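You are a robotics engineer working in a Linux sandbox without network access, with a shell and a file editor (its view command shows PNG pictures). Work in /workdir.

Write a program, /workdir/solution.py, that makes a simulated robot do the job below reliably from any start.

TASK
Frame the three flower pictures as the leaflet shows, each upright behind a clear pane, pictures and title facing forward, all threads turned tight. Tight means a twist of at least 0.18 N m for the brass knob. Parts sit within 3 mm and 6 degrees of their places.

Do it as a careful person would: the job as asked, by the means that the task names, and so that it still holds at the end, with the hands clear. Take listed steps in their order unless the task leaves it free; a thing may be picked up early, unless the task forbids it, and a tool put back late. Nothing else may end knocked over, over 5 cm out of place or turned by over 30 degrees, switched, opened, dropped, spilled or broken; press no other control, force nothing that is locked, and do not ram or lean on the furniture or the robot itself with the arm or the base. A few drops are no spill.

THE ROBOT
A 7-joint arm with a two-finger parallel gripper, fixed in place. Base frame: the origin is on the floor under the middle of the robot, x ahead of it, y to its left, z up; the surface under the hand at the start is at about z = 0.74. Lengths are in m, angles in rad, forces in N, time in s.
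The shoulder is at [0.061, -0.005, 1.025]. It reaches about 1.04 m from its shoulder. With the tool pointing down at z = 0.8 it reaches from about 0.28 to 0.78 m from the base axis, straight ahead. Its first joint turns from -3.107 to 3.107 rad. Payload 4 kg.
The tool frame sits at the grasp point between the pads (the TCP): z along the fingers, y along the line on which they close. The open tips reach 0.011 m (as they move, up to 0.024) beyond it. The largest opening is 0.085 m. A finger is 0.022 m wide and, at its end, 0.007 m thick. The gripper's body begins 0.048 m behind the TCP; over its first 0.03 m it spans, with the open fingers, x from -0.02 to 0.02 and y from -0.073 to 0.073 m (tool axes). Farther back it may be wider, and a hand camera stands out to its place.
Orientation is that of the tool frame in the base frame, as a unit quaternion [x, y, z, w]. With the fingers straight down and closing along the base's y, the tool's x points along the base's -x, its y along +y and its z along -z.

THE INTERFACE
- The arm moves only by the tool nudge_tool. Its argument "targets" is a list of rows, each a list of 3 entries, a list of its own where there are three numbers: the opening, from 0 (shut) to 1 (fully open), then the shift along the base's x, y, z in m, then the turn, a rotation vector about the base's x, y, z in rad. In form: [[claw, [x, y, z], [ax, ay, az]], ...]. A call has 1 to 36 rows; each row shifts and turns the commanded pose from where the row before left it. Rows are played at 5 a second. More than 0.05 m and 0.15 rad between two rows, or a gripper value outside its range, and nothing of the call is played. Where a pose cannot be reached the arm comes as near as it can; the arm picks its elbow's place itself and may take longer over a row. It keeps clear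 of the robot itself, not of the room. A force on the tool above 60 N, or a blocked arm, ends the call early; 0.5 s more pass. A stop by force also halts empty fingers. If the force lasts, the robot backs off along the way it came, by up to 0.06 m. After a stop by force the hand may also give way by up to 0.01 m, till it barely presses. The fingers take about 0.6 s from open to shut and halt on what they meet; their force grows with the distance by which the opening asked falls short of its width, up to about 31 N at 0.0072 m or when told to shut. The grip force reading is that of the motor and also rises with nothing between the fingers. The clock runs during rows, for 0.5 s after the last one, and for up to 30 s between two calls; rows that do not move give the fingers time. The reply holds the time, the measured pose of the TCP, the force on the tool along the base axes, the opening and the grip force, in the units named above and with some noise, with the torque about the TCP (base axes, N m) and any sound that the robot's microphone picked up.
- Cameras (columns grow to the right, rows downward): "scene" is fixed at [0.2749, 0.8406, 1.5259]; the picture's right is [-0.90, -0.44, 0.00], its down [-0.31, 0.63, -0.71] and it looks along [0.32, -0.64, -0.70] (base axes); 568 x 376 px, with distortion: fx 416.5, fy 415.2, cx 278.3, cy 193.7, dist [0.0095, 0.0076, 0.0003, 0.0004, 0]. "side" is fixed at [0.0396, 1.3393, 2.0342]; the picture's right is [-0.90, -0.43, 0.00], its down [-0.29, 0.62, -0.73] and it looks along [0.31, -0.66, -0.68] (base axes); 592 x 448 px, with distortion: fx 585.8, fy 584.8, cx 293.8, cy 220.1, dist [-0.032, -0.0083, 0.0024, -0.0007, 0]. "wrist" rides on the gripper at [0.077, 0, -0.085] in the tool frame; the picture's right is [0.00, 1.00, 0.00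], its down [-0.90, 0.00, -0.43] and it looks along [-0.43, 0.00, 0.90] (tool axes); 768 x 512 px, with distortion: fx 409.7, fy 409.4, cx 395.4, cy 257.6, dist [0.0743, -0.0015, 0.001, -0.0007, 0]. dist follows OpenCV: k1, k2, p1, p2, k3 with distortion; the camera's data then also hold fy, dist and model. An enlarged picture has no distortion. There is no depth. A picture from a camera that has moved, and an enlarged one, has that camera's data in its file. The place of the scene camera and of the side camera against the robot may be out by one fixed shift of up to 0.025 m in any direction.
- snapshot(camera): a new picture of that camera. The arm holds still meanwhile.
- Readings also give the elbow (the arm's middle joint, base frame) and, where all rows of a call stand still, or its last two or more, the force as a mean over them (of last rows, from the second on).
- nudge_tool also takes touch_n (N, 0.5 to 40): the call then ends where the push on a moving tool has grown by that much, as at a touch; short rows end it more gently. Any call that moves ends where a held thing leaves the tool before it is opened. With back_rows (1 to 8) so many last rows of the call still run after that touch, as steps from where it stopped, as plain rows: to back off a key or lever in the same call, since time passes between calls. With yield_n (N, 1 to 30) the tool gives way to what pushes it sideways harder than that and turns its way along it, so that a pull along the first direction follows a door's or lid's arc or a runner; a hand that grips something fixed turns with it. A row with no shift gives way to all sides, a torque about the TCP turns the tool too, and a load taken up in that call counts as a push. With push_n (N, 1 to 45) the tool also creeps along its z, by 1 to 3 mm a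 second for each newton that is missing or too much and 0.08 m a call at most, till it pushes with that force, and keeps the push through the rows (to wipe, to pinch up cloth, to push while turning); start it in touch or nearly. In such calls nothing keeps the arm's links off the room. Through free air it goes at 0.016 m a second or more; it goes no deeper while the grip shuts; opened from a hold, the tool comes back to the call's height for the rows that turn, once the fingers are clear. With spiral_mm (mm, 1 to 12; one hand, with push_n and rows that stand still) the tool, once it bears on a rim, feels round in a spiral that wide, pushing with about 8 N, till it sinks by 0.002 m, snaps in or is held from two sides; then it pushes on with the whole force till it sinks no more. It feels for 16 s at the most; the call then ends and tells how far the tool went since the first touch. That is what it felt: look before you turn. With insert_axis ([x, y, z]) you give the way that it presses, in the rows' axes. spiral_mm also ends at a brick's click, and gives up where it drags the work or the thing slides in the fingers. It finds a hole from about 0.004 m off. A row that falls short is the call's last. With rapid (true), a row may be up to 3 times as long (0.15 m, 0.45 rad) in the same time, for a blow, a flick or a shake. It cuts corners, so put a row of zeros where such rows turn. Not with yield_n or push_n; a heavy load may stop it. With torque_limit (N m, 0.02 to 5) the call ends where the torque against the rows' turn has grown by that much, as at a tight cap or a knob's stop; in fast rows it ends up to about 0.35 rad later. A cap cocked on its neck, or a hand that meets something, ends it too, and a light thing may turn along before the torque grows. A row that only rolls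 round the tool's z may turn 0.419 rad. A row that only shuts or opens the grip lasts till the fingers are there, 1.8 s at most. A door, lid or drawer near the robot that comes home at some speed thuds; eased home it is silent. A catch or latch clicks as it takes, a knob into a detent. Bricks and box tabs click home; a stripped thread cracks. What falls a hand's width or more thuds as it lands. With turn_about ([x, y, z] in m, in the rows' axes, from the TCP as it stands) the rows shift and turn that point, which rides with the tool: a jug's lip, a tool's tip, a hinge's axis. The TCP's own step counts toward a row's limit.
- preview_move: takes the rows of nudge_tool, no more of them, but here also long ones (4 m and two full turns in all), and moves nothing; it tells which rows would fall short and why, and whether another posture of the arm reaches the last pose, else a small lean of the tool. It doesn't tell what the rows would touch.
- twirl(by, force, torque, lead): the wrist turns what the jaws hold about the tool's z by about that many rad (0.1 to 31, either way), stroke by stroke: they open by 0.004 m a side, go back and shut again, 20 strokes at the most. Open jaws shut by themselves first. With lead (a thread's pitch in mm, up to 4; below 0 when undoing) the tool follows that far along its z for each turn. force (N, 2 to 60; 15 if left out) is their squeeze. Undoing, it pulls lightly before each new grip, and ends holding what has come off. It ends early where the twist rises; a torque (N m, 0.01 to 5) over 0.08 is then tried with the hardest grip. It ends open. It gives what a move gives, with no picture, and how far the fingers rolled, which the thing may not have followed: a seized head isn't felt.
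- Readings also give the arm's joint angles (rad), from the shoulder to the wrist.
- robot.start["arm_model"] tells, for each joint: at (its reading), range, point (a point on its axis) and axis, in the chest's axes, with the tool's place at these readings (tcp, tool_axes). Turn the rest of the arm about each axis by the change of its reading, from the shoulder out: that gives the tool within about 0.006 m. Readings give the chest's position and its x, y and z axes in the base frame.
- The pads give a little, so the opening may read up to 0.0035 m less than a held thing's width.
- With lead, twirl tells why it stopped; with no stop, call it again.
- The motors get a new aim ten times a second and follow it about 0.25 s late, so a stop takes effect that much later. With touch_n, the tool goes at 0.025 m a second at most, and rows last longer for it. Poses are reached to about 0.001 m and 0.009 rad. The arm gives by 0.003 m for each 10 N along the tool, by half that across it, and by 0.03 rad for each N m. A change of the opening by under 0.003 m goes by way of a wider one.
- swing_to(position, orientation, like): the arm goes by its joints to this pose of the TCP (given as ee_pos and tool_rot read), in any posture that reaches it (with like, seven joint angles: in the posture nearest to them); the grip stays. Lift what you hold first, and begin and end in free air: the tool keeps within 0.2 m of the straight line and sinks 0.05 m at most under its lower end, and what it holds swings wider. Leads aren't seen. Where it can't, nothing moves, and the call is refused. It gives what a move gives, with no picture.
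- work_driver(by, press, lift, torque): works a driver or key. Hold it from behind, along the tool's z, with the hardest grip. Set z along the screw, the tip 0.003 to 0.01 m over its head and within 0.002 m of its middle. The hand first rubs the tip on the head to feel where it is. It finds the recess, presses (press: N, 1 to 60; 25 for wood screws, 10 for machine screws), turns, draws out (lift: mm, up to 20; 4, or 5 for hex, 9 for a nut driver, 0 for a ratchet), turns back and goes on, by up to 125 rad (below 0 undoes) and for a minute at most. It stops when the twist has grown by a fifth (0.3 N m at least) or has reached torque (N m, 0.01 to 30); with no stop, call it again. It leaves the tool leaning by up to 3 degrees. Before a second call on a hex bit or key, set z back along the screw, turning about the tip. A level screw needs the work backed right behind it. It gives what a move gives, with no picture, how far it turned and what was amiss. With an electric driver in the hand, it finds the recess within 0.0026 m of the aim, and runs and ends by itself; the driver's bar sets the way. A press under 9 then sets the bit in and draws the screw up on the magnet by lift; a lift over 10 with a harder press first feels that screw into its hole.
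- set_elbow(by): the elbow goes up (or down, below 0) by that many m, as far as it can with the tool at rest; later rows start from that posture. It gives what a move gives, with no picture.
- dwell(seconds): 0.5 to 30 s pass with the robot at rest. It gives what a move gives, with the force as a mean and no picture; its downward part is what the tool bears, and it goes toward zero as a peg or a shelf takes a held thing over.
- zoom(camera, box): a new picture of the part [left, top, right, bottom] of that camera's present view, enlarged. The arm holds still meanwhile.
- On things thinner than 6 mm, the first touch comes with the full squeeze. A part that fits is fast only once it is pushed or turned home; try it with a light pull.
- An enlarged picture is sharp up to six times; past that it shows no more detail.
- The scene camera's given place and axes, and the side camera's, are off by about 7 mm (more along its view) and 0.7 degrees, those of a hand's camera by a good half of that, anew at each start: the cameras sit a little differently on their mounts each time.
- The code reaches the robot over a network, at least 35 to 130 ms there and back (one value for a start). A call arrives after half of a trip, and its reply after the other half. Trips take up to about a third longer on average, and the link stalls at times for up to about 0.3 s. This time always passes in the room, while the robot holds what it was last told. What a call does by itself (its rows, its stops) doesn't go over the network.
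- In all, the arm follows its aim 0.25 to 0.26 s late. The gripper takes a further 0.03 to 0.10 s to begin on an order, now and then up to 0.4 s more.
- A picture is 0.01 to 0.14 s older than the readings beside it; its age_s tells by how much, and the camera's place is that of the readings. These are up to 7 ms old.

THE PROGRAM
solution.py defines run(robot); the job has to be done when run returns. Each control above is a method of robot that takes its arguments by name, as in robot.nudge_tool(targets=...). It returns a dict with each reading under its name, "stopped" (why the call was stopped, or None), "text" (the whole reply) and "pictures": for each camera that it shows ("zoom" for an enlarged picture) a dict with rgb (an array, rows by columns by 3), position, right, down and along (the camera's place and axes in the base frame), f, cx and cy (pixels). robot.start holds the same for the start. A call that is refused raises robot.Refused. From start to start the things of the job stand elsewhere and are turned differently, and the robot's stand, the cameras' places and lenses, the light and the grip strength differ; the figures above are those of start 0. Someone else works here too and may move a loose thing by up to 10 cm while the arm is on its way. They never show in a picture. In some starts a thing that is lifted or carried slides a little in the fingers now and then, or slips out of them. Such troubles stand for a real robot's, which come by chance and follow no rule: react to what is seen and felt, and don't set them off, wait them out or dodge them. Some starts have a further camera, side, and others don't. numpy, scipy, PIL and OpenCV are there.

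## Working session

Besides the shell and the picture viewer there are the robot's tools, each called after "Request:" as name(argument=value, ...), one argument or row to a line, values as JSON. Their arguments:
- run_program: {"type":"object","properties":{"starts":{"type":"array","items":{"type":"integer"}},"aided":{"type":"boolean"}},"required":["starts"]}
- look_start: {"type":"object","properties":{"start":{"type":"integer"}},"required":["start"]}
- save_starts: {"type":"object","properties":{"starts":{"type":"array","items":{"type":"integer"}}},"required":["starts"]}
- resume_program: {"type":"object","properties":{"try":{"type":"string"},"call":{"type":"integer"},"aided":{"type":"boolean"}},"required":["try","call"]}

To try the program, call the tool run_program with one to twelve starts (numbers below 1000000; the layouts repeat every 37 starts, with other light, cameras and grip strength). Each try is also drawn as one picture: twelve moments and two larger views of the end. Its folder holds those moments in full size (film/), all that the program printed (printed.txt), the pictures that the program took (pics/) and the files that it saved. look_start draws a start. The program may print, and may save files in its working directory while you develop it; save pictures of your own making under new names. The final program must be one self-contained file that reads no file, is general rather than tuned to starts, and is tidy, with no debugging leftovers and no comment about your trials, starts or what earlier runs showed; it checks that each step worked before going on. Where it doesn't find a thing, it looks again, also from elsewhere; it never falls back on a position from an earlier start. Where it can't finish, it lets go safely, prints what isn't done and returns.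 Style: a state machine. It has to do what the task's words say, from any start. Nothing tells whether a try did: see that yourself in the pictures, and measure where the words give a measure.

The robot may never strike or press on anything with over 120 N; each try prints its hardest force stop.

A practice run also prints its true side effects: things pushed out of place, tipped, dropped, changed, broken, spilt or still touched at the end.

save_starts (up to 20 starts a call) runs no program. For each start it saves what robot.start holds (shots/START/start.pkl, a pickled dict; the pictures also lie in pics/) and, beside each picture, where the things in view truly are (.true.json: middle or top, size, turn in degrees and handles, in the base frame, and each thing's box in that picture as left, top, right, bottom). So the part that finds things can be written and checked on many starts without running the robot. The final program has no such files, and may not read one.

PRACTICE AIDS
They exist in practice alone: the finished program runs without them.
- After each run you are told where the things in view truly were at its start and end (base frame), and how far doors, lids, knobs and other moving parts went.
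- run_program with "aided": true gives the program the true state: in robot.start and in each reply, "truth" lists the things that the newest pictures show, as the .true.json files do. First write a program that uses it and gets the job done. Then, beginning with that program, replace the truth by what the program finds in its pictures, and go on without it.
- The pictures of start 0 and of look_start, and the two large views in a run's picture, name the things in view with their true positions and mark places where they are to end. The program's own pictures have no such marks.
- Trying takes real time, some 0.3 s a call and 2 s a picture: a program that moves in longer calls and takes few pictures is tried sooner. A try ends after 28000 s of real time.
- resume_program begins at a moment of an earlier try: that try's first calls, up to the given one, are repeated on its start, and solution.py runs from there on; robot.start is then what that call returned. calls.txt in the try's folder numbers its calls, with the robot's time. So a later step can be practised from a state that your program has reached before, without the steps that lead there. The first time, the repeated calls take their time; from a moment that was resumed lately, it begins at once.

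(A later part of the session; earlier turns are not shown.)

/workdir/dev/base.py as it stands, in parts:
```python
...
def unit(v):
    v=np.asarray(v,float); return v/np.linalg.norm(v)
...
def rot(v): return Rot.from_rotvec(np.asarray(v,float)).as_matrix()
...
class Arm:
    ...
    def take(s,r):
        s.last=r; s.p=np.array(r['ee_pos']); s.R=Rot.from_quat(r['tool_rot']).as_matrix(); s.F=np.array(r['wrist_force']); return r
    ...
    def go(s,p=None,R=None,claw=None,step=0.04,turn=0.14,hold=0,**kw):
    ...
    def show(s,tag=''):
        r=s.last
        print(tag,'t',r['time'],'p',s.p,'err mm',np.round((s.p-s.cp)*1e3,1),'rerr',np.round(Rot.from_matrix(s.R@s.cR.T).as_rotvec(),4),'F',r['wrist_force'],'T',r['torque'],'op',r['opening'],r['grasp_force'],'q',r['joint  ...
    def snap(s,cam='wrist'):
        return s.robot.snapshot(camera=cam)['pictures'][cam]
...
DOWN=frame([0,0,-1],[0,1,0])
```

Request:
run_program(
  starts=[0],
  aided=true,
)

```text
start 0: the program ran to its end; ended at 34 s after 31 calls; force stops 0; side effects: none; picture: runs/003_start0/film.png
truly, at the start (base frame, m): grooved post middle [0.512, 0.07, 0.766], turned -90.0 degrees; grooved post middle [0.512, 0.015, 0.766], turned -90.0 degrees; grooved post middle [0.512, -0.04, 0.766], turned -90.0 degrees; grooved post middle [0.512, -0.095, 0.766], turned -90.0 degrees; fern picture middle [0.595, 0.615, 0.808], turned -90.0 degrees; acrylic pane middle [0.625, -0.015, 0.808], turned -90.0 degrees; rose picture middle [0.485, 0.545, 0.808], turned -90.0 degrees; acrylic pane middle [0.68, -0.015, 0.808], turned -90.0 degrees; poppy picture middle [0.705, 0.535, 0.808], turned -90.0 degrees; acrylic pane middle [0.735, -0.015, 0.808], turned -90.0 degrees;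 top rail middle [0.56, 0.275, 0.759], turned -90.0 degrees; title plate middle [0.485, 0.375, 0.763], turned -90.0 degrees; brass knob middle [0.423, 0.187, 0.755], turned -68.0 degrees; brass knob middle [0.784, 0.13, 0.755], turned -32.0 degrees
truly, at the end (base frame, m): grooved post middle [0.512, 0.07, 0.766], turned -90.0 degrees; grooved post middle [0.512, 0.015, 0.766], turned -90.0 degrees; grooved post middle [0.512, -0.04, 0.766], turned -90.0 degrees; grooved post middle [0.512, -0.095, 0.766], turned -90.0 degrees; fern picture middle [0.595, 0.615, 0.808], turned -90.0 degrees; acrylic pane middle [0.625, -0.015, 0.808], turned -90.0 degrees; rose picture middle [0.485, 0.545, 0.808], turned -90.0 degrees; acrylic pane middle [0.68, -0.015, 0.808], turned -90.0 degrees; poppy picture middle [0.705, 0.535, 0.808], turned -90.0 degrees; acrylic pane middle [0.735, -0.015, 0.808], turned -90.0 degrees; top rail middle [0.56, 0.275, 0.759], turned -90.0 degrees; title plate middle [0.485, 0.375, 0.763], turned -90.0 degrees; brass knob middle [0.423, 0.187, 0.755], turned -68.0 degrees; brass knob middle [0.784, 0.13, 0.755], turned -32.0 degrees; framing board middle [0.605, 0.275, 0.753], turned -90.0 degrees; frame foot middle [0.657, 0.275, 0.831], turned -90.0 degrees
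time: 3.1
ee_pos: [0.5518, 0.2714, 1.05]
tool_rot: [0.0, 1.0, -0.001, 0.0]
wrist_force: [-0.1, 1.0, 1.3]
torque: [-0.04, 0.0, -0.01]
opening: 0.0852
grasp_force: 0.1
joint angles: [1.016, 0.976, 1.627, 0.99, -1.075, 1.923, -3.06]
elbow: [0.2574, 0.2919, 1.2544]
joints allow a turn about the tool's z of: [0.0, -6.283]
chest position: [0.0001, -0.0, 1.0248]
chest axes: [[1.0, 0.0001, 0.0], [-0.0001, 1.0, 0.0], [0.0, 0.0, 1.0]]
['stopped', 'text', 'time', 'ee_pos', 'tool_rot', 'wrist_force', 'torque', 'opening', 'grasp_force', 'joint angles', 'elbow', "joints allow a turn about the tool's z of", 'chest position', 'chest axes', 'truth', 'pictures'] []
 t 4.6 p [0.6604 0.2674 1.0501] err mm [ 0.4 -2.6  0.1] rerr [-0.0004  0.0022  0.0019] F [0.3, 0.8, -0.2] T [-0.04, 0.03, 0.02] op 0.0852 0.0 q [1.117, 1.033, 1.73, 1.19, -1.192, 1.454, -2.953] None None
 t 19.9 p [ 0.4028 -0.1293  0.8855] err mm [ -17.2 -119.3   55.5] rerr [-0.0038  0.0014 -0.0012] F [0.5, -0.2, -1.0] T [0.04, -0.02, -0.01] op 0.0852 0.1 q [-1.459, 0.428, -1.026, 2.513, -0.394, -0.143, -2.161] None None
```

```bash
cd /workdir && ls runs/003_start0/pics/*.png; cat runs/003_start0/calls.txt | head -40; cat > dev/mont.py <<'EOF'
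import sys
from PIL import Image, ImageDraw
# mont.py out cols scale files...
out,cols,sc=sys.argv[1],int(sys.argv[2]),float(sys.argv[3]); fs=sys.argv[4:]
ims=[Image.open(f).convert('RGB') for f in fs]
w=int(max(i.size[0] for i in ims)*sc); h=int(max(i.size[1] for i in ims)*sc)
W=Image.new('RGB',(w*cols,h*((len(ims)+cols-1)//cols)))
for k,(m,f) in enumerate(zip(ims,fs)):
    m=m.resize((int(m.size[0]*sc),int(m.size[1]*sc)),Image.LANCZOS); ImageDraw.Draw(m).text((3,3),f.split('/')[-1],fill=(0,255,0))
    W.paste(m,((k%cols)*w,(k//cols)*h))
W.save(out)
EOF
python3 dev/mont.py pics/m.png 2 1 $(ls runs/003_start0/pics/*.png | sed -n 4,9p)
```

```text
runs/003_start0/pics/000_scene.png
runs/003_start0/pics/000_side.png
runs/003_start0/pics/000_wrist.png
runs/003_start0/pics/002_wrist.png
runs/003_start0/pics/004_wrist.png
runs/003_start0/pics/005_zoom.png
runs/003_start0/pics/006_zoom.png
runs/003_start0/pics/007_zoom.png
runs/003_start0/pics/009_zoom.png
runs/003_start0/pics/012_wrist.png
runs/003_start0/pics/014_wrist.png
runs/003_start0/pics/017_wrist.png
runs/003_start0/pics/019_wrist.png
runs/003_start0/pics/021_wrist.png
runs/003_start0/pics/024_wrist.png
runs/003_start0/pics/028_wrist.png
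runs/003_start0/pics/030_wrist.png
runs/003_start0/pics/032_wrist.png
runs/003_start0/pics/036_wrist.png
1 3.1 s nudge_tool
2 3.2 s snapshot
3 4.6 s nudge_tool
4 4.7 s snapshot
5 4.8 s zoom
6 4.9 s zoom
7 5.0 s zoom
8 5.1 s zoom
9 6.7 s nudge_tool
10 7.9 s nudge_tool
11 8.0 s snapshot
12 9.4 s nudge_tool
13 9.5 s snapshot
14 10.9 s nudge_tool
15 11.0 s snapshot
16 12.6 s nudge_tool
17 12.7 s snapshot
18 14.0 s nudge_tool
19 14.1 s snapshot
20 19.9 s nudge_tool
21 20.0 s snapshot
22 22.2 s nudge_tool
23 26.0 s nudge_tool
24 26.1 s snapshot
25 28.1 s nudge_tool
26 28.1 s snapshot
27 29.9 s nudge_tool
28 30.0 s snapshot
29 31.9 s nudge_tool
30 33.6 s nudge_tool
31 33.7 s snapshot
```

View /workdir/pics/m.png

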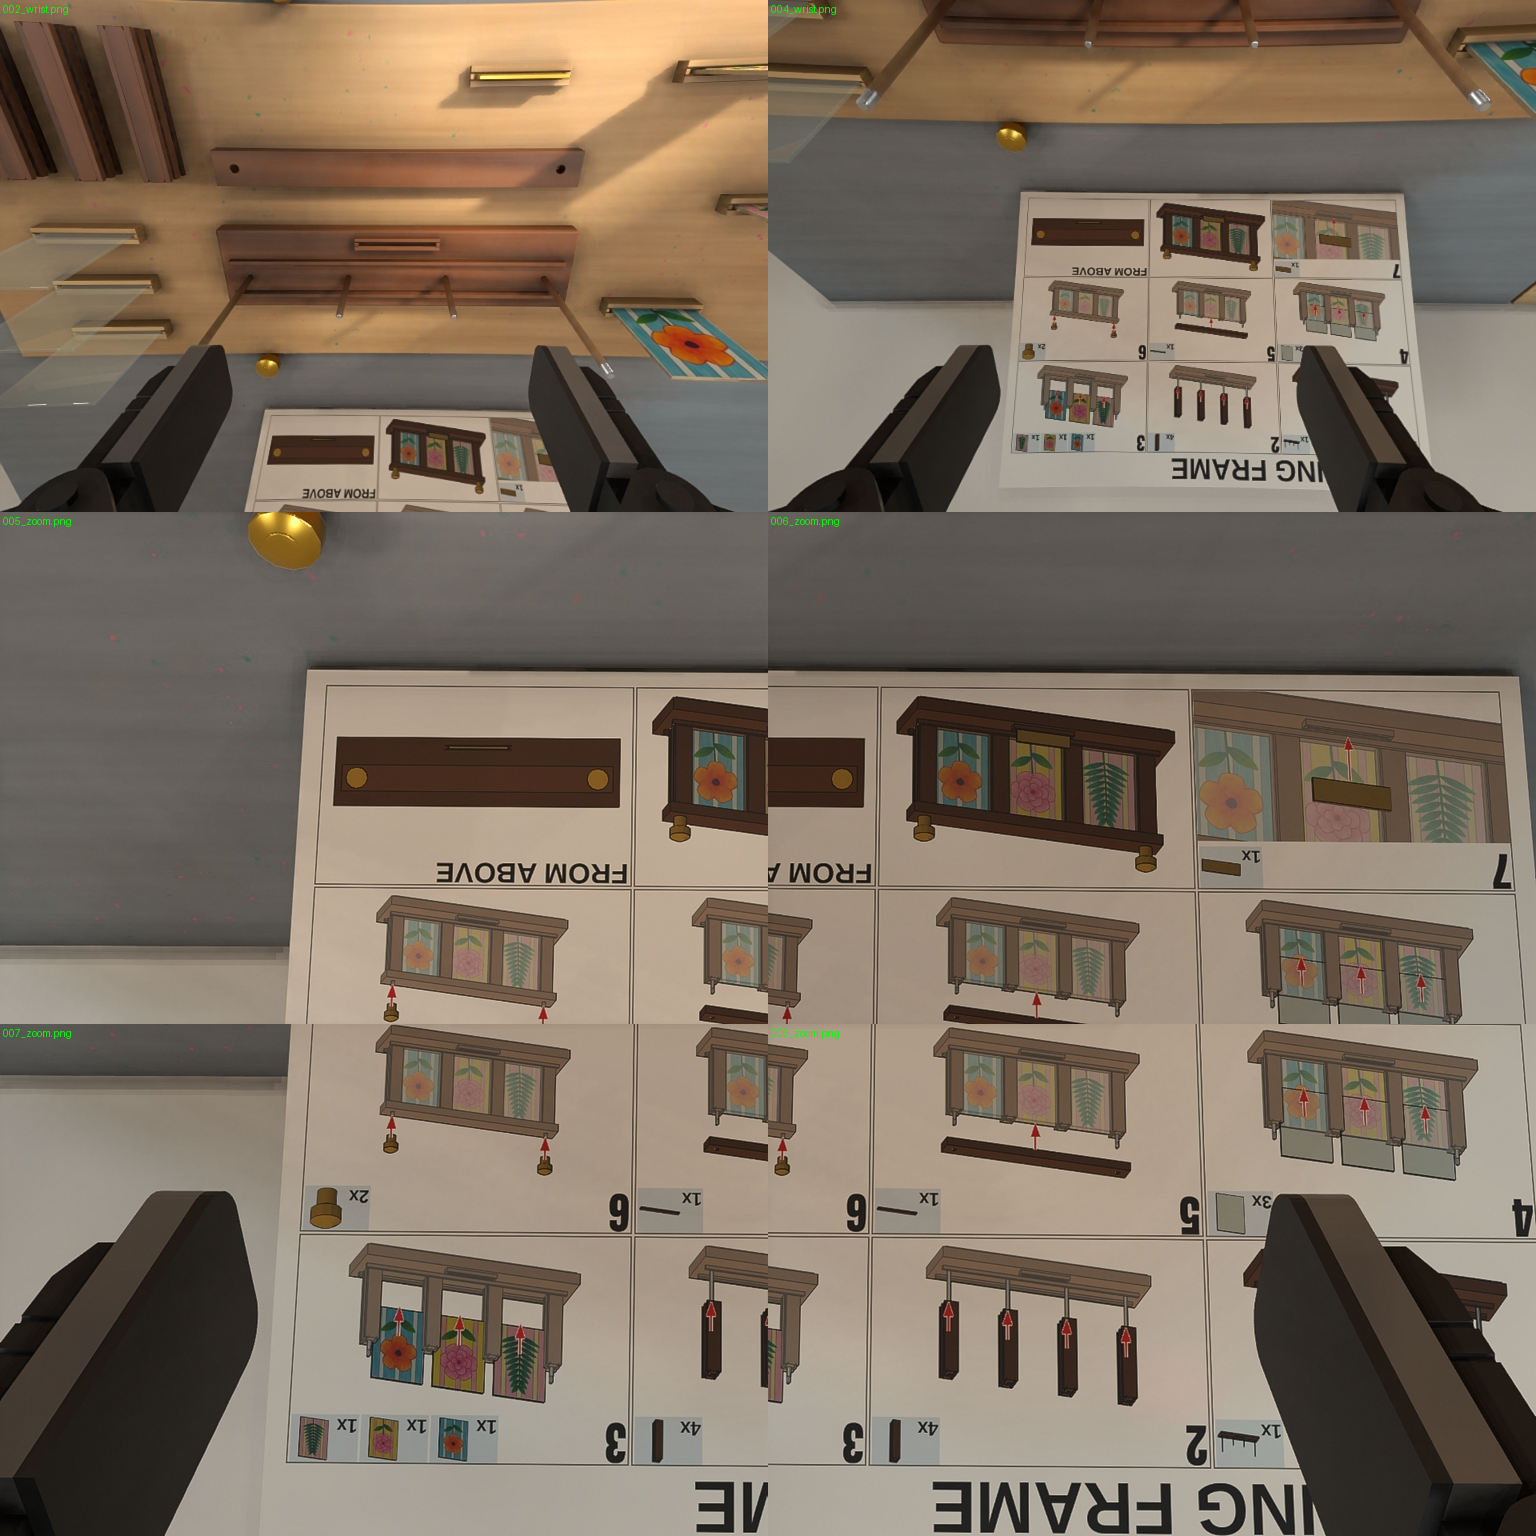

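```bash
cd /workdir && python3 dev/mont.py pics/m.png 2 1 $(ls runs/003_start0/pics/*.png | sed -n 10,15p);  python3 dev/mont.py pics/m2.png 2 1 $(ls runs/003_start0/pics/*.png | sed -n 16,19p)
```

```text
(no output)
```

View /workdir/pics/m.png

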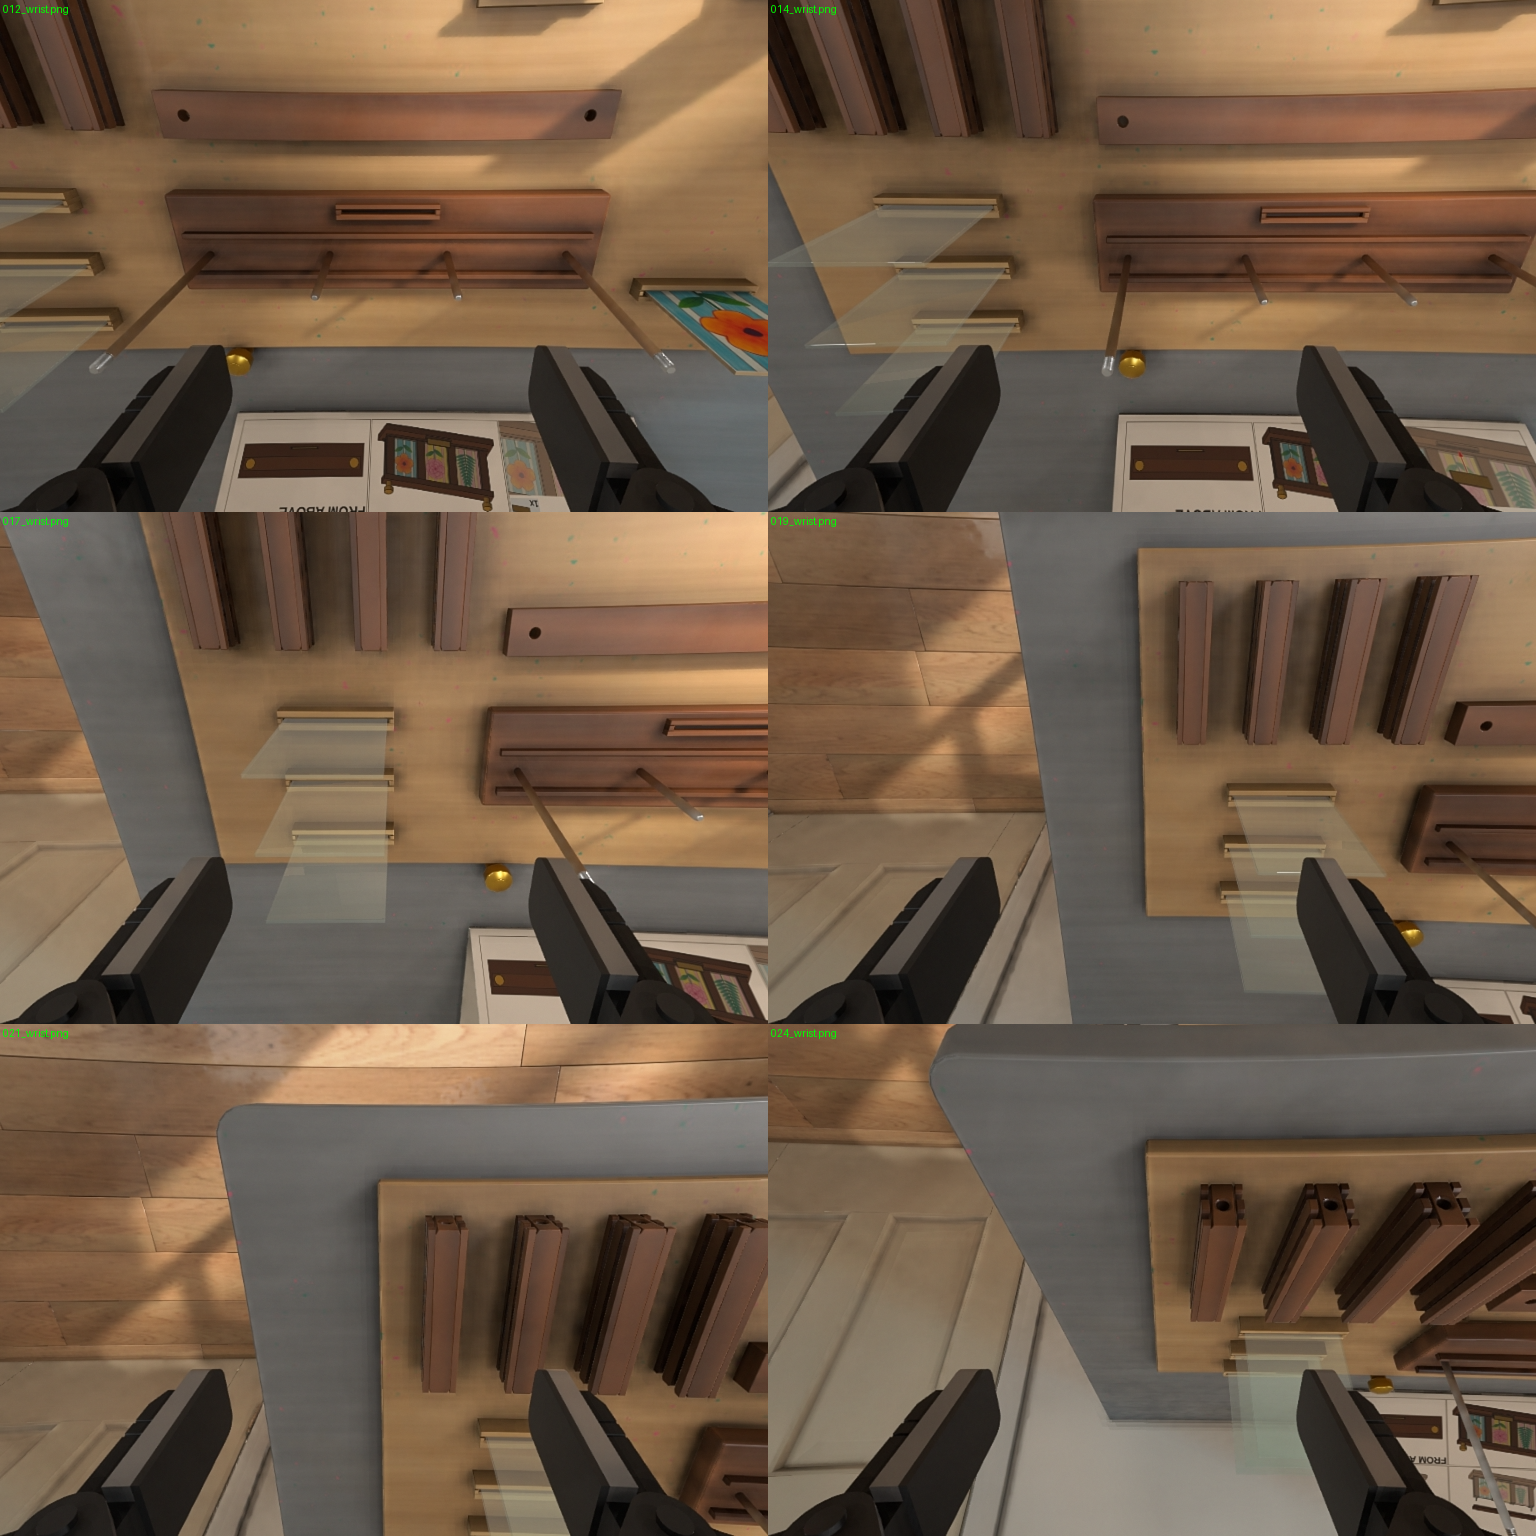

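View /workdir/pics/m2.png

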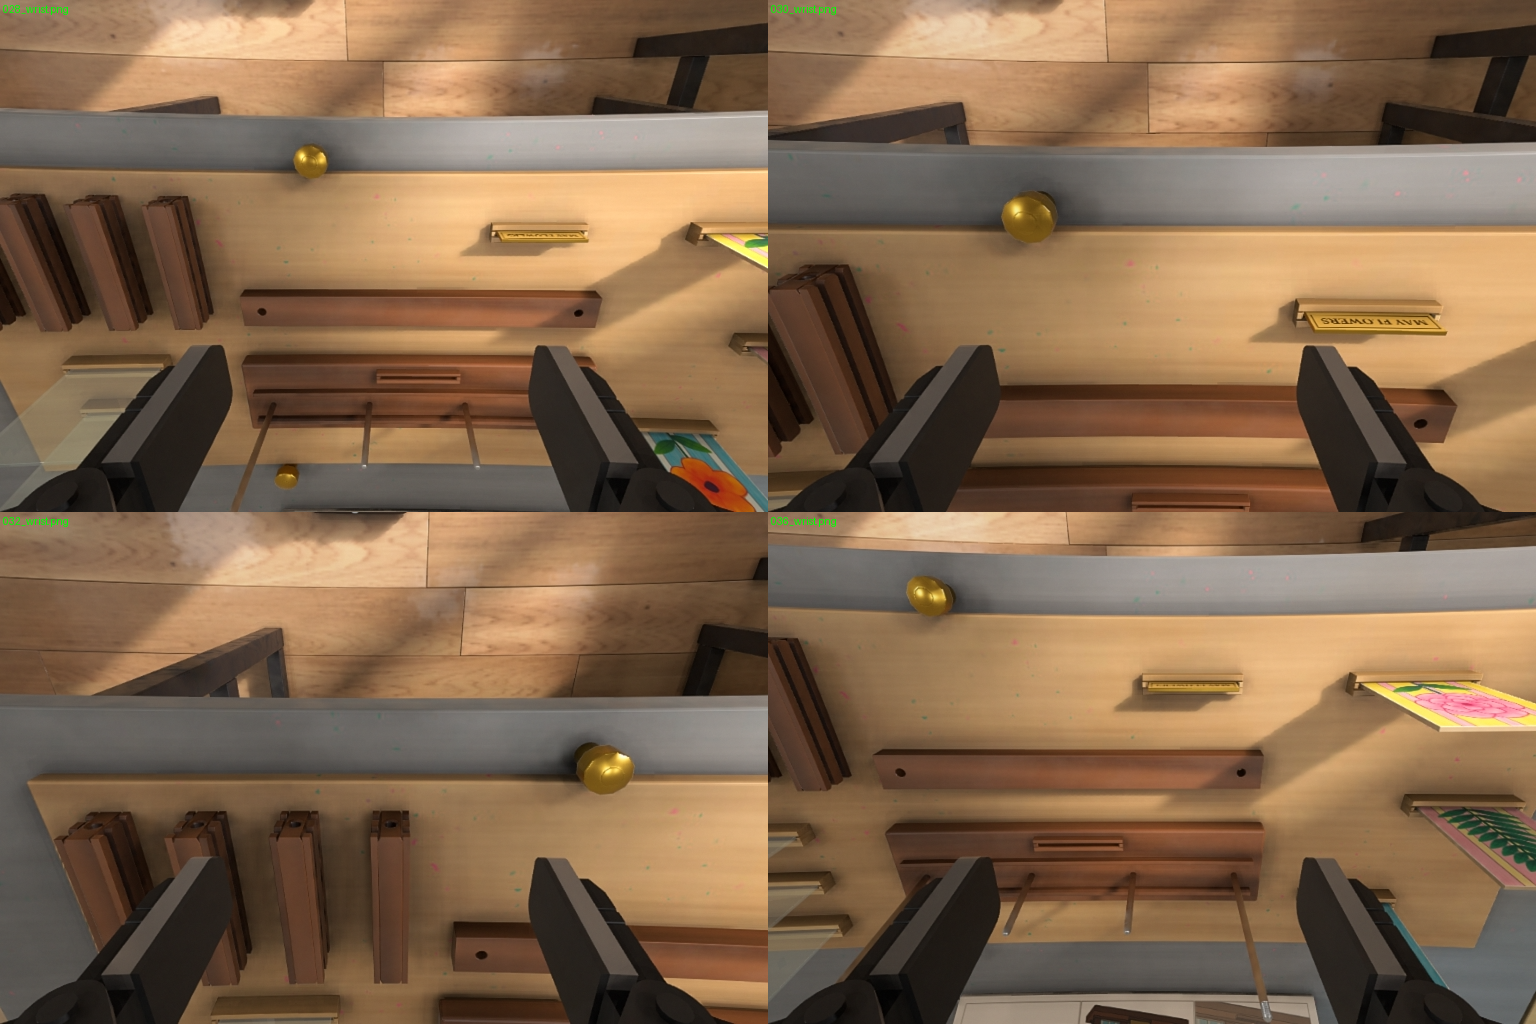

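```bash
cd /workdir && cat >> dev/base.py <<'EOF'
class Kin:
    def __init__(s,start):
        m=start['arm_model']; s.at=np.array(m['at']); s.lo,s.hi=np.array(m['range']).T
        o=np.array(start['chest position']); A=np.array(start['chest axes']).T
        s.pt=np.array(m['point'])@A.T+o; s.ax=np.array([unit(A@a) for a in m['axis']])
        s.tcp=A@np.array(m['tcp'])+o; s.R0=A@np.array(m['tool_axes']).T
        s.K=[np.array([[0,-z,y],[z,0,-x],[-y,x,0]]) for x,y,z in s.ax]
    def fk(s,q):
        R=np.eye(3); t=np.zeros(3); P=np.empty((7,3)); A=np.empty((7,3))
        for i in range(7):
            P[i]=R@s.pt[i]+t; A[i]=R@s.ax[i]; d=q[i]-s.at[i]; K=s.K[i]
            R=R@(np.eye(3)+np.sin(d)*K+(1-np.cos(d))*K@K); t=P[i]-R@s.pt[i]
        return R@s.tcp+t,R@s.R0,P,A
    def solve(s,p,R,q,it=60):
        q=np.array(q,float); mid=(s.lo+s.hi)/2; half=(s.hi-s.lo)/2
        for k in range(it):
            pp,RR,P,A=s.fk(q); e=np.r_[p-pp,0.3*cv2.Rodrigues(R@RR.T)[0].ravel()]
            J=np.vstack([np.cross(A,pp-P).T,0.3*A.T]); Ji=J.T@np.linalg.inv(J@J.T+1e-4*np.eye(6))
            g=-((q-mid)/half)**7; g[2]-=0.5*q[2]
            dq=Ji@e+(np.eye(7)-Ji@J)@g*(0.5 if k<it-10 else 0)
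            q=np.clip(q+dq*min(1,0.4/(np.abs(dq).max()+1e-9)),s.lo,s.hi)
        return q,np.linalg.norm(e)
    def best(s,p,R):
        out=[]; az=np.arctan2(p[1],p[0]-0.06)
        for q7 in (-2.5,0,2.5):
            for q6 in (1.2,-1):
                q,e=s.solve(np.asarray(p),R,[az,0.6,0,1.5,0,q6,q7])
                if e<1e-3: out.append((np.sum((2*(q-(s.lo+s.hi)/2)/(s.hi-s.lo))**8)+q[2]**2+0.1*q[4]**2,q))
        return min(out,key=lambda x:x[0])[1] if out else None
def swing(a,kin,p,R):
    q=kin.best(p,R)
    r=a.take(a.robot.swing_to(position=list(map(float,p)),orientation=list(map(float,Rot.from_matrix(R).as_quat())),like=list(map(float,q))))
    a.cp=np.array(p,float); a.cR=R.copy(); print('want',np.round(q,2)); a.show('swing')
def pitch(t): return rot([0,-np.radians(t),0])
def yaw(t): return rot([0,0,np.radians(t)])
def project(pic,P):
    d=np.atleast_2d(P)-pic['position']; x=d@pic['right']; y=d@pic['down']; z=d@pic['along']
    x=x/z; y=y/z
    if 'dist' in pic:
        k1,k2,p1,p2,k3=pic['dist']; r=x*x+y*y; g=1+k1*r+k2*r*r+k3*r**3
        x,y=x*g+2*p1*x*y+p2*(r+2*x*x),y*g+p1*(r+2*y*y)+2*p2*x*y
    return np.c_[pic['f']*x+pic['cx'],pic.get('fy',pic['f'])*y+pic['cy']]
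def zoomat(a,pic,P,w,cam='wrist'):
    c=project(pic,P)[0]; H,W=pic['rgb'].shape[:2]; h=w*H/W
    x=np.clip(c[0]-w/2,0,W-w); y=np.clip(c[1]-h/2,0,H-h)
    return a.robot.zoom(camera=cam,box=[int(x),int(y),int(x+w),int(y+h)])['pictures']['zoom']
EOF
cat > dev/e2.py <<'EOF'
def run(robot):
    a=Arm(robot); k=Kin(robot.start); S={}
    swing(a,k,[0.44,0.07,0.92],DOWN); print(a.last['text'])
    print(np.round(k.fk(a.last['joint angles'])[0]-a.p,4))
    print(robot.preview_move(targets=[[1,[0,-0.3,0],[0,0,0]]])['text'])
    print(robot.preview_move(targets=[[1,[-0.3,0,0],[0,0,0]]])['text'])
    R=pitch(25)@DOWN
    a.go([0.46,0.07,0.82],R); a.show(); p=S['a']=a.snap()
    S['a1']=zoomat(a,p,[0.455,0.07,0.766],150)
    a.go([0.44,0.07,0.95],DOWN)
    R=yaw(180)@DOWN
    swing(a,k,[0.50,0.07,0.95],R)
    a.go([0.55,0.08,0.90],R); a.show(); p=S['b']=a.snap()
    S['b1']=zoomat(a,p,[0.569,0.07,0.766],130)
    a.go([0.55,0.275,0.90],R)
    a.go([0.58,0.275,0.86],R); a.show(); p=S['c']=a.snap()
    S['c1']=zoomat(a,p,[0.63,0.275,0.776],250)
    a.go([0.55,0.275,0.97],R)
    R=yaw(90)@DOWN
    a.go([0.665,0.42,0.97],R); a.show(); p=S['d']=a.snap()
    S['d1']=zoomat(a,p,[0.665,0.42,0.9],130)
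    S['d2']=zoomat(a,p,[0.665,0.42,0.772],130)
    a.go([0.5,0.42,0.97],R)
    a.go([0.485,0.38,0.81],R); a.show(); p=S['e']=a.snap()
    S['e1']=zoomat(a,p,[0.485,0.345,0.765],150)
    a.go([0.485,0.38,0.92],R)
    a.go([0.485,0.53,0.92],R); a.show(); p=S['f']=a.snap()
    S['f1']=zoomat(a,p,[0.485,0.505,0.765],130)
    pickle.dump(S,open('S.pkl','wb'))
EOF
cat dev/base.py dev/e2.py > solution.py
```

```text
(no output)
```

Request:
run_program(
  starts=[0],
)

```text
start 0: the program ran to its end; ended at 48 s after 28 calls; force stops 0; side effects: none; picture: runs/004_start0/film.png
truly, at the start (base frame, m): grooved post middle [0.512, 0.07, 0.766], turned -90.0 degrees; grooved post middle [0.512, 0.015, 0.766], turned -90.0 degrees; grooved post middle [0.512, -0.04, 0.766], turned -90.0 degrees; grooved post middle [0.512, -0.095, 0.766], turned -90.0 degrees; fern picture middle [0.595, 0.615, 0.808], turned -90.0 degrees; acrylic pane middle [0.625, -0.015, 0.808], turned -90.0 degrees; rose picture middle [0.485, 0.545, 0.808], turned -90.0 degrees; acrylic pane middle [0.68, -0.015, 0.808], turned -90.0 degrees; poppy picture middle [0.705, 0.535, 0.808], turned -90.0 degrees; acrylic pane middle [0.735, -0.015, 0.808], turned -90.0 degrees; top rail middle [0.56, 0.275, 0.759], turned -90.0 degrees; title plate middle [0.485, 0.375, 0.763], turned -90.0 degrees; brass knob middle [0.423, 0.187, 0.755], turned -68.0 degrees; brass knob middle [0.784, 0.13, 0.755], turned -32.0 degrees
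truly, at the end (base frame, m): grooved post middle [0.596, 0.067, 0.766], turned -89.0 degrees; grooved post middle [0.512, 0.015, 0.766], turned -90.0 degrees; grooved post middle [0.512, -0.04, 0.766], turned -90.0 degrees; grooved post middle [0.512, -0.095, 0.766], turned -90.0 degrees; fern picture middle [0.595, 0.615, 0.808], turned -90.0 degrees; acrylic pane middle [0.625, -0.015, 0.808], turned -90.0 degrees; rose picture middle [0.485, 0.545, 0.808], turned -90.0 degrees; acrylic pane middle [0.68, -0.015, 0.808], turned -90.0 degrees; poppy picture middle [0.705, 0.535, 0.808], turned -90.0 degrees; acrylic pane middle [0.735, -0.015, 0.808], turned -90.0 degrees; top rail middle [0.56, 0.275, 0.759], turned -90.0 degrees; title plate middle [0.485, 0.375, 0.763], turned -90.0 degrees; brass knob middle [0.423, 0.187, 0.755], turned -68.0 degrees; brass knob middle [0.784, 0.13, 0.755], turned -32.0 degrees; framing board middle [0.605, 0.275, 0.753], turned -90.0 degrees; frame foot middle [0.657, 0.275, 0.831], turned -90.0 degrees
want [-0.18  0.38 -0.47  1.88  0.21  0.93  2.75]
swing t 16.0 p [0.4401 0.0699 0.9203] err mm [ 0.1 -0.1  0.3] rerr [ 0.004 -0.002 -0.002] F [-0.7, 0.0, -0.1] T [-0.03, 0.02, -0.01] op 0.0852 0.1 q [-0.216, 0.386, -0.522, 1.885, 0.232, 0.929, 2.726] None None
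time: 16.0
ee_pos: [0.4401, 0.0699, 0.9203]
tool_rot: [0.001, 1.0, 0.002, 0.001]
wrist_force: [-0.7, 0.0, -0.1]
torque: [-0.03, 0.02, -0.01]
opening: 0.0852
grasp_force: 0.1
joint angles: [-0.216, 0.386, -0.522, 1.885, 0.232, 0.929, 2.726]
elbow: [0.2121, -0.0382, 1.4146]
chest position: [0.0001, -0.0, 1.0248]
chest axes: [[1.0, 0.0, 0.0], [0.0, 1.0, 0.0], [0.0, 0.0, 1.0]]
[-0.0003  0.0003 -0.0004]
every row is in reach
would fall short: row 1 (row 1: the arm would meet the robot's body; short by 0.055 m and 0.0 rad; no clear posture reaches the last pose from here; it does with the tool turned by [-0.262, 0.0, 0.0] rad about the base axes)
 t 18.3 p [0.4613 0.0728 0.8178] err mm [ 1.3  2.8 -2.2] rerr [ 0.0004  0.0031 -0.002 ] F [0.9, 0.6, -1.2] T [0.0, 0.01, -0.01] op 0.0852 0.2 q [0.62, 0.496, 0.475, 2.391, 0.761, -0.171, 2.119] None None
want [ 0.15  0.41  0.    1.65  0.    1.07 -0.15]
swing t 29.9 p [0.4995 0.0701 0.9497] err mm [-0.5  0.1 -0.3] rerr [0.004 0.004 0.004] F [0.0, 0.6, 0.4] T [-0.02, 0.0, 0.02] op 0.0852 0.1 q [0.159, 0.415, 0.009, 1.655, -0.009, 1.073, -0.143] None None
 t 30.9 p [0.5505 0.0831 0.9014] err mm [0.5 3.1 1.4] rerr [0.002 0.006 0.004] F [0.1, -0.1, 0.2] T [-0.03, -0.01, 0.01] op 0.0852 0.1 q [0.169, 0.583, 0.01, 1.541, -0.01, 1.023, -0.152] None None
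 t 33.7 p [0.5798 0.2758 0.8623] err mm [-0.2  0.8  2.3] rerr [0.004 0.004 0.004] F [0.0, -0.2, 0.2] T [0.01, -0.01, 0.01] op 0.0852 0.1 q [0.487, 0.82, 0.007, 1.213, -0.01, 1.11, -0.475] None None
 t 38.3 p [0.6358 0.3828 0.9711] err mm [-29.2 -37.2   1.1] rerr [ 0.0014 -0.0071  0.3798] F [0.1, 0.1, 0.4] T [-0.01, 0.0, 0.0] op 0.0852 0.0 q [0.59, 1.199, 0.281, 0.026, -0.278, 1.909, -1.773] None None
 t 43.9 p [0.4572 0.3461 0.8093] err mm [-27.8 -33.9  -0.7] rerr [ 0.0014 -0.0043  0.3798] F [-0.2, 0.8, 0.9] T [-0.03, 0.01, 0.02] op 0.0852 0.1 q [0.862, 0.77, 0.248, 1.545, -0.229, 0.85, -1.723] None None
 t 48.1 p [0.4551 0.4931 0.9165] err mm [-29.9 -36.9  -3.5] rerr [ 0.0028 -0.0085  0.377 ] F [0.6, -0.4, 0.7] T [-0.02, 0.01, 0.02] op 0.0852 0.1 q [1.004, 0.878, 0.276, 0.927, -0.215, 1.354, -1.974] None None
```

```bash
cd /workdir && cp runs/004_start0/S.pkl dev/S4.pkl; python3 dev/mont.py pics/m.png 3 0.75 $(ls runs/004_start0/pics/*.png | sed -n 4,20p)
```

```text
(no output)
```

View /workdir/pics/m.png

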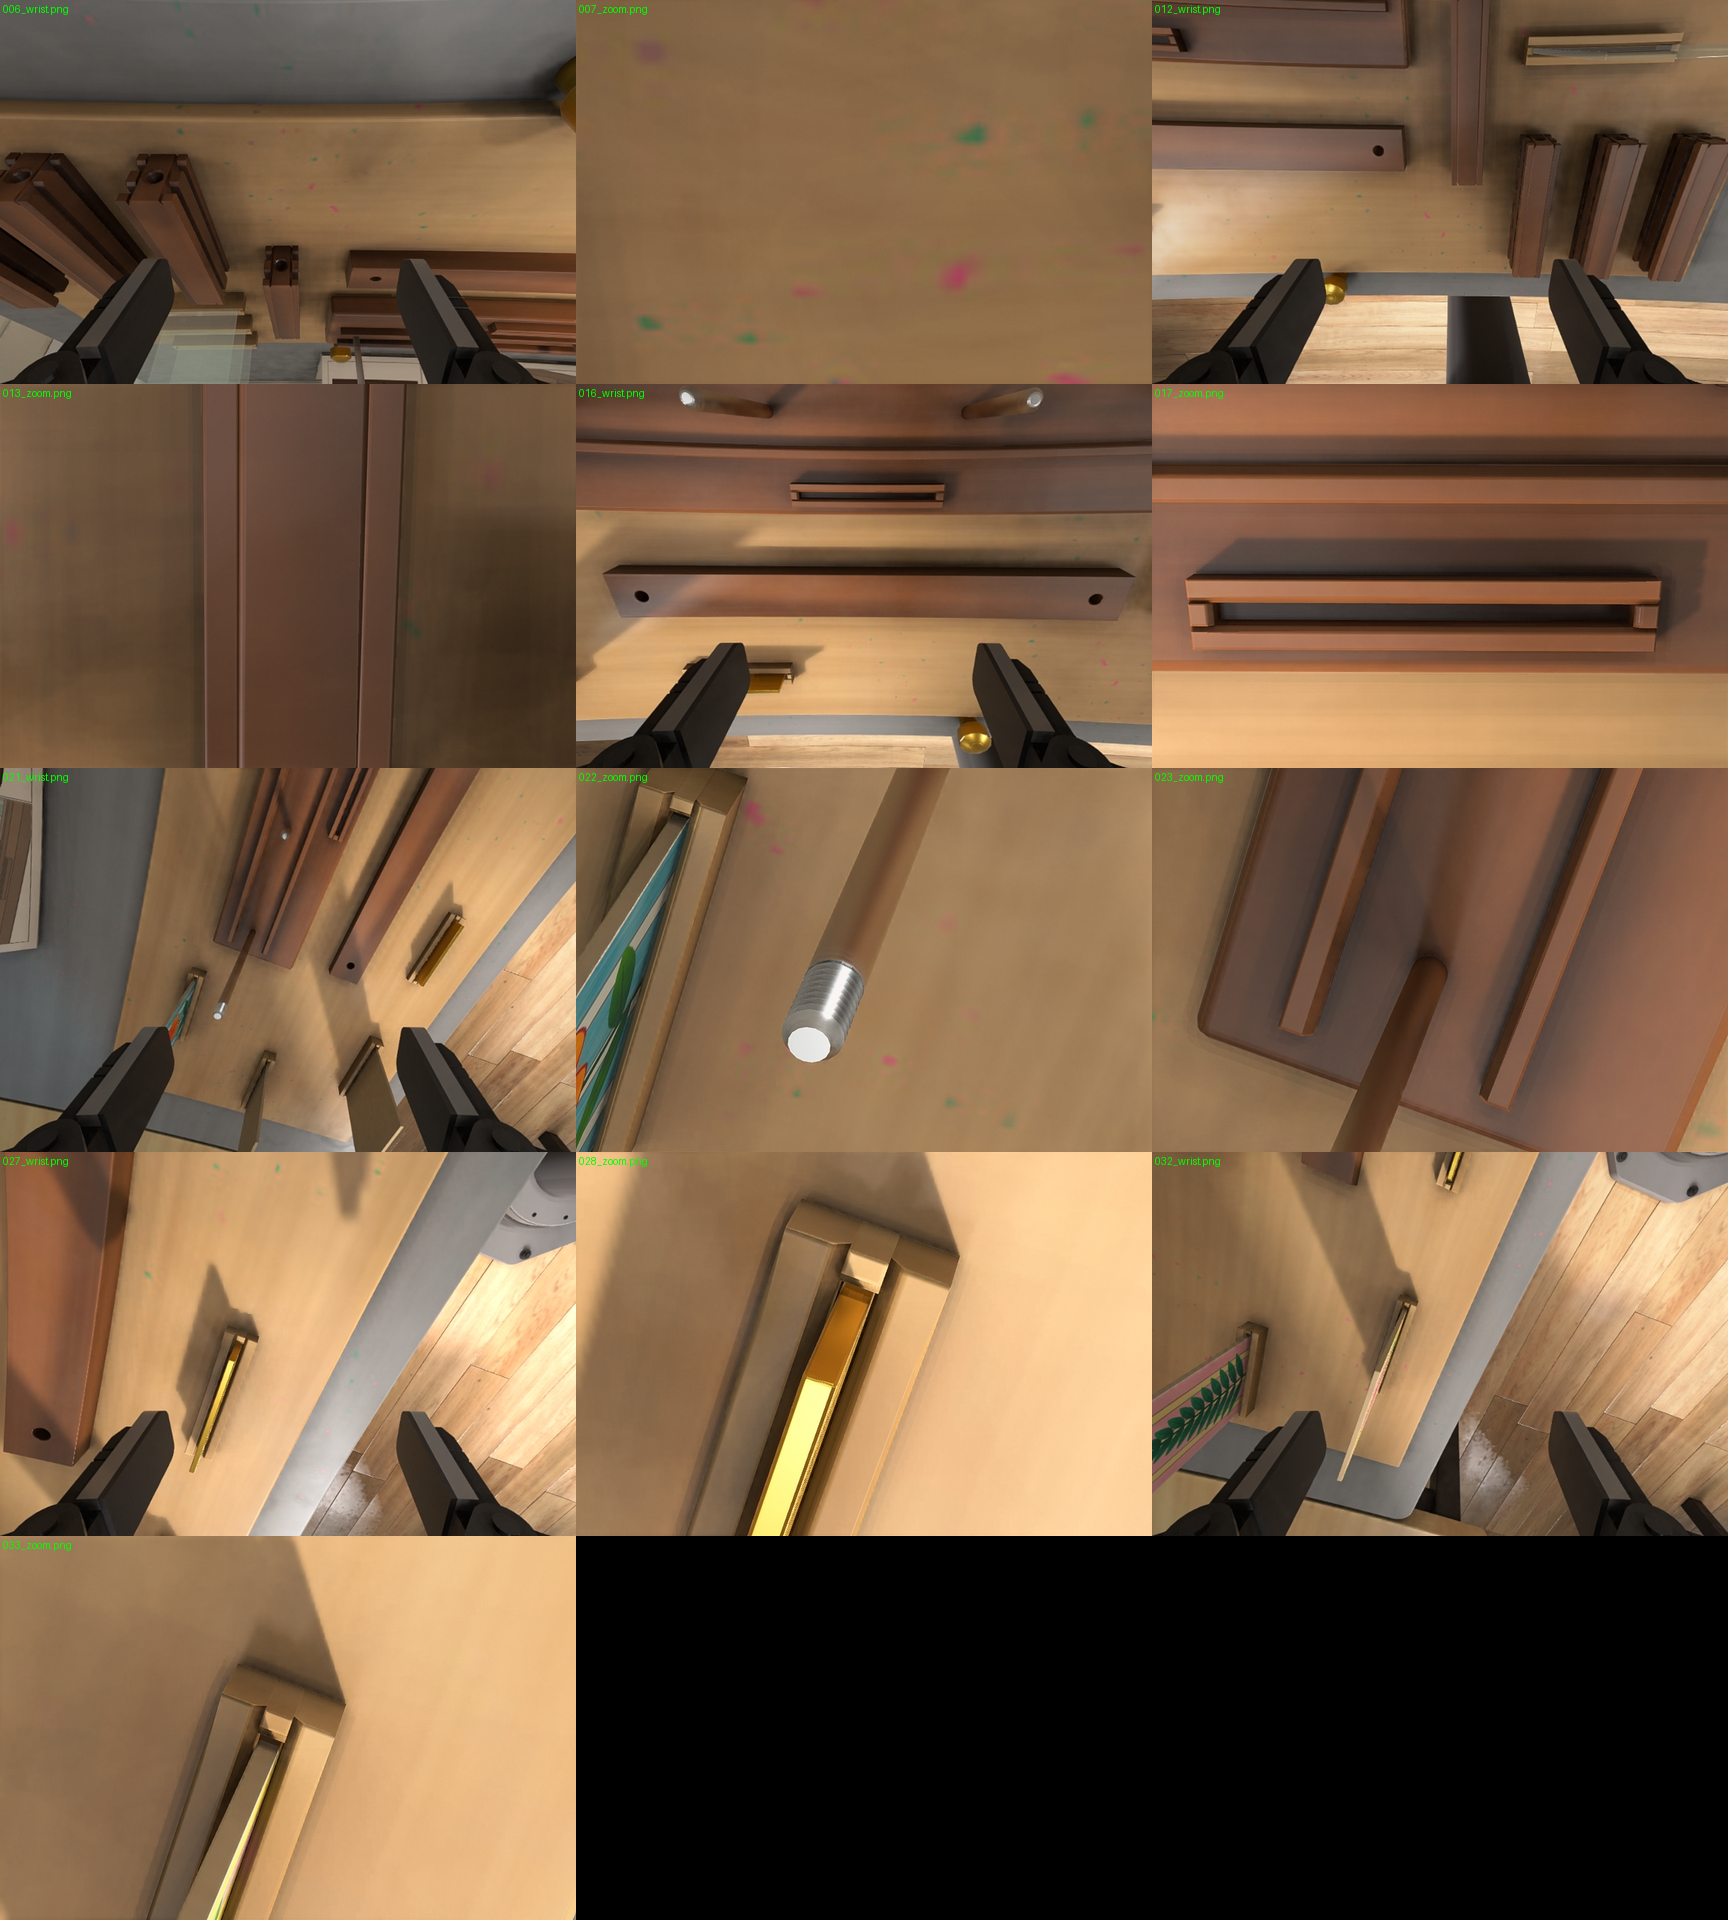

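```bash
cd /workdir && cat >> dev/base.py <<'EOF'
def settle(a,p,R,claw=None):
    p=np.asarray(p,float)
    a.go(p,R,claw=claw,hold=2)
    for i in range(3):
        e=np.linalg.norm(p-a.p); w=np.linalg.norm(Rot.from_matrix(R@a.R.T).as_rotvec())
        if e<0.0004 and w<0.003: break
        if e>0.004: print('SHORT',a.last['text'][:300].replace('\n',' | '))
        a.cp=a.p.copy(); a.cR=a.R.copy(); a.go(p,R,hold=2)
EOF
cat > dev/e3.py <<'EOF'
def run(robot):
    a=Arm(robot); k=Kin(robot.start); S={}
    def shot(n,*z):
        a.show(n); p=S[n]=a.snap()
        for i,(P,w) in enumerate(z): S[n+str(i)]=zoomat(a,p,P,w)
    R=pitch(25)@DOWN
    settle(a,[0.47,-0.095,0.90],R)
    settle(a,[0.47,-0.095,0.805],R); shot('a',([0.455,-0.095,0.766],190))
    settle(a,[0.49,-0.06,0.805],R); shot('b',([0.455,-0.095,0.766],250))
    settle(a,[0.49,-0.06,0.96],R)
    R=yaw(180)@DOWN
    swing(a,k,[0.50,-0.06,0.96],R)
    settle(a,[0.54,-0.095,0.88],R); shot('c',([0.569,-0.095,0.766],130),([0.625,-0.055,0.766],130))
    settle(a,[0.54,-0.095,0.96],R)
    settle(a,[0.55,0.275,1.0],R); shot('d')
    settle(a,[0.56,0.275,0.89],R); shot('e',([0.665,0.227,0.78],200),([0.665,0.131,0.772],200),([0.56,0.131,0.766],130))
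    R=pitch(25)@R
    settle(a,[0.62,0.275,0.96],R); shot('f')
    settle(a,[0.62,0.13,0.96],R); shot('g',([0.665,0.131,0.905],130),([0.784,0.13,0.755],130))
    R=yaw(60)@DOWN
    settle(a,[0.56,0.2,0.98],R); shot('h')
    settle(a,[0.54,0.4,0.96],R); shot('i',([0.485,0.375,0.76],200))
    R=yaw(-90)@DOWN
    swing(a,k,[0.55,0.2,1.0],R); settle(a,[0.55,0.2,1.0],R); shot('j')
    settle(a,[0.62,0.06,0.94],R); shot('k',([0.665,0.115,0.772],200))
    R=yaw(20)@pitch(40)@DOWN
    swing(a,k,[0.6,0.33,1.0],R); settle(a,[0.6,0.33,0.92],R); shot('l',([0.665,0.419,0.9],130),([0.665,0.323,0.83],130))
    pickle.dump(S,open('S.pkl','wb'))
EOF
cat dev/base.py dev/e3.py > solution.py
```

```text
(no output)
```

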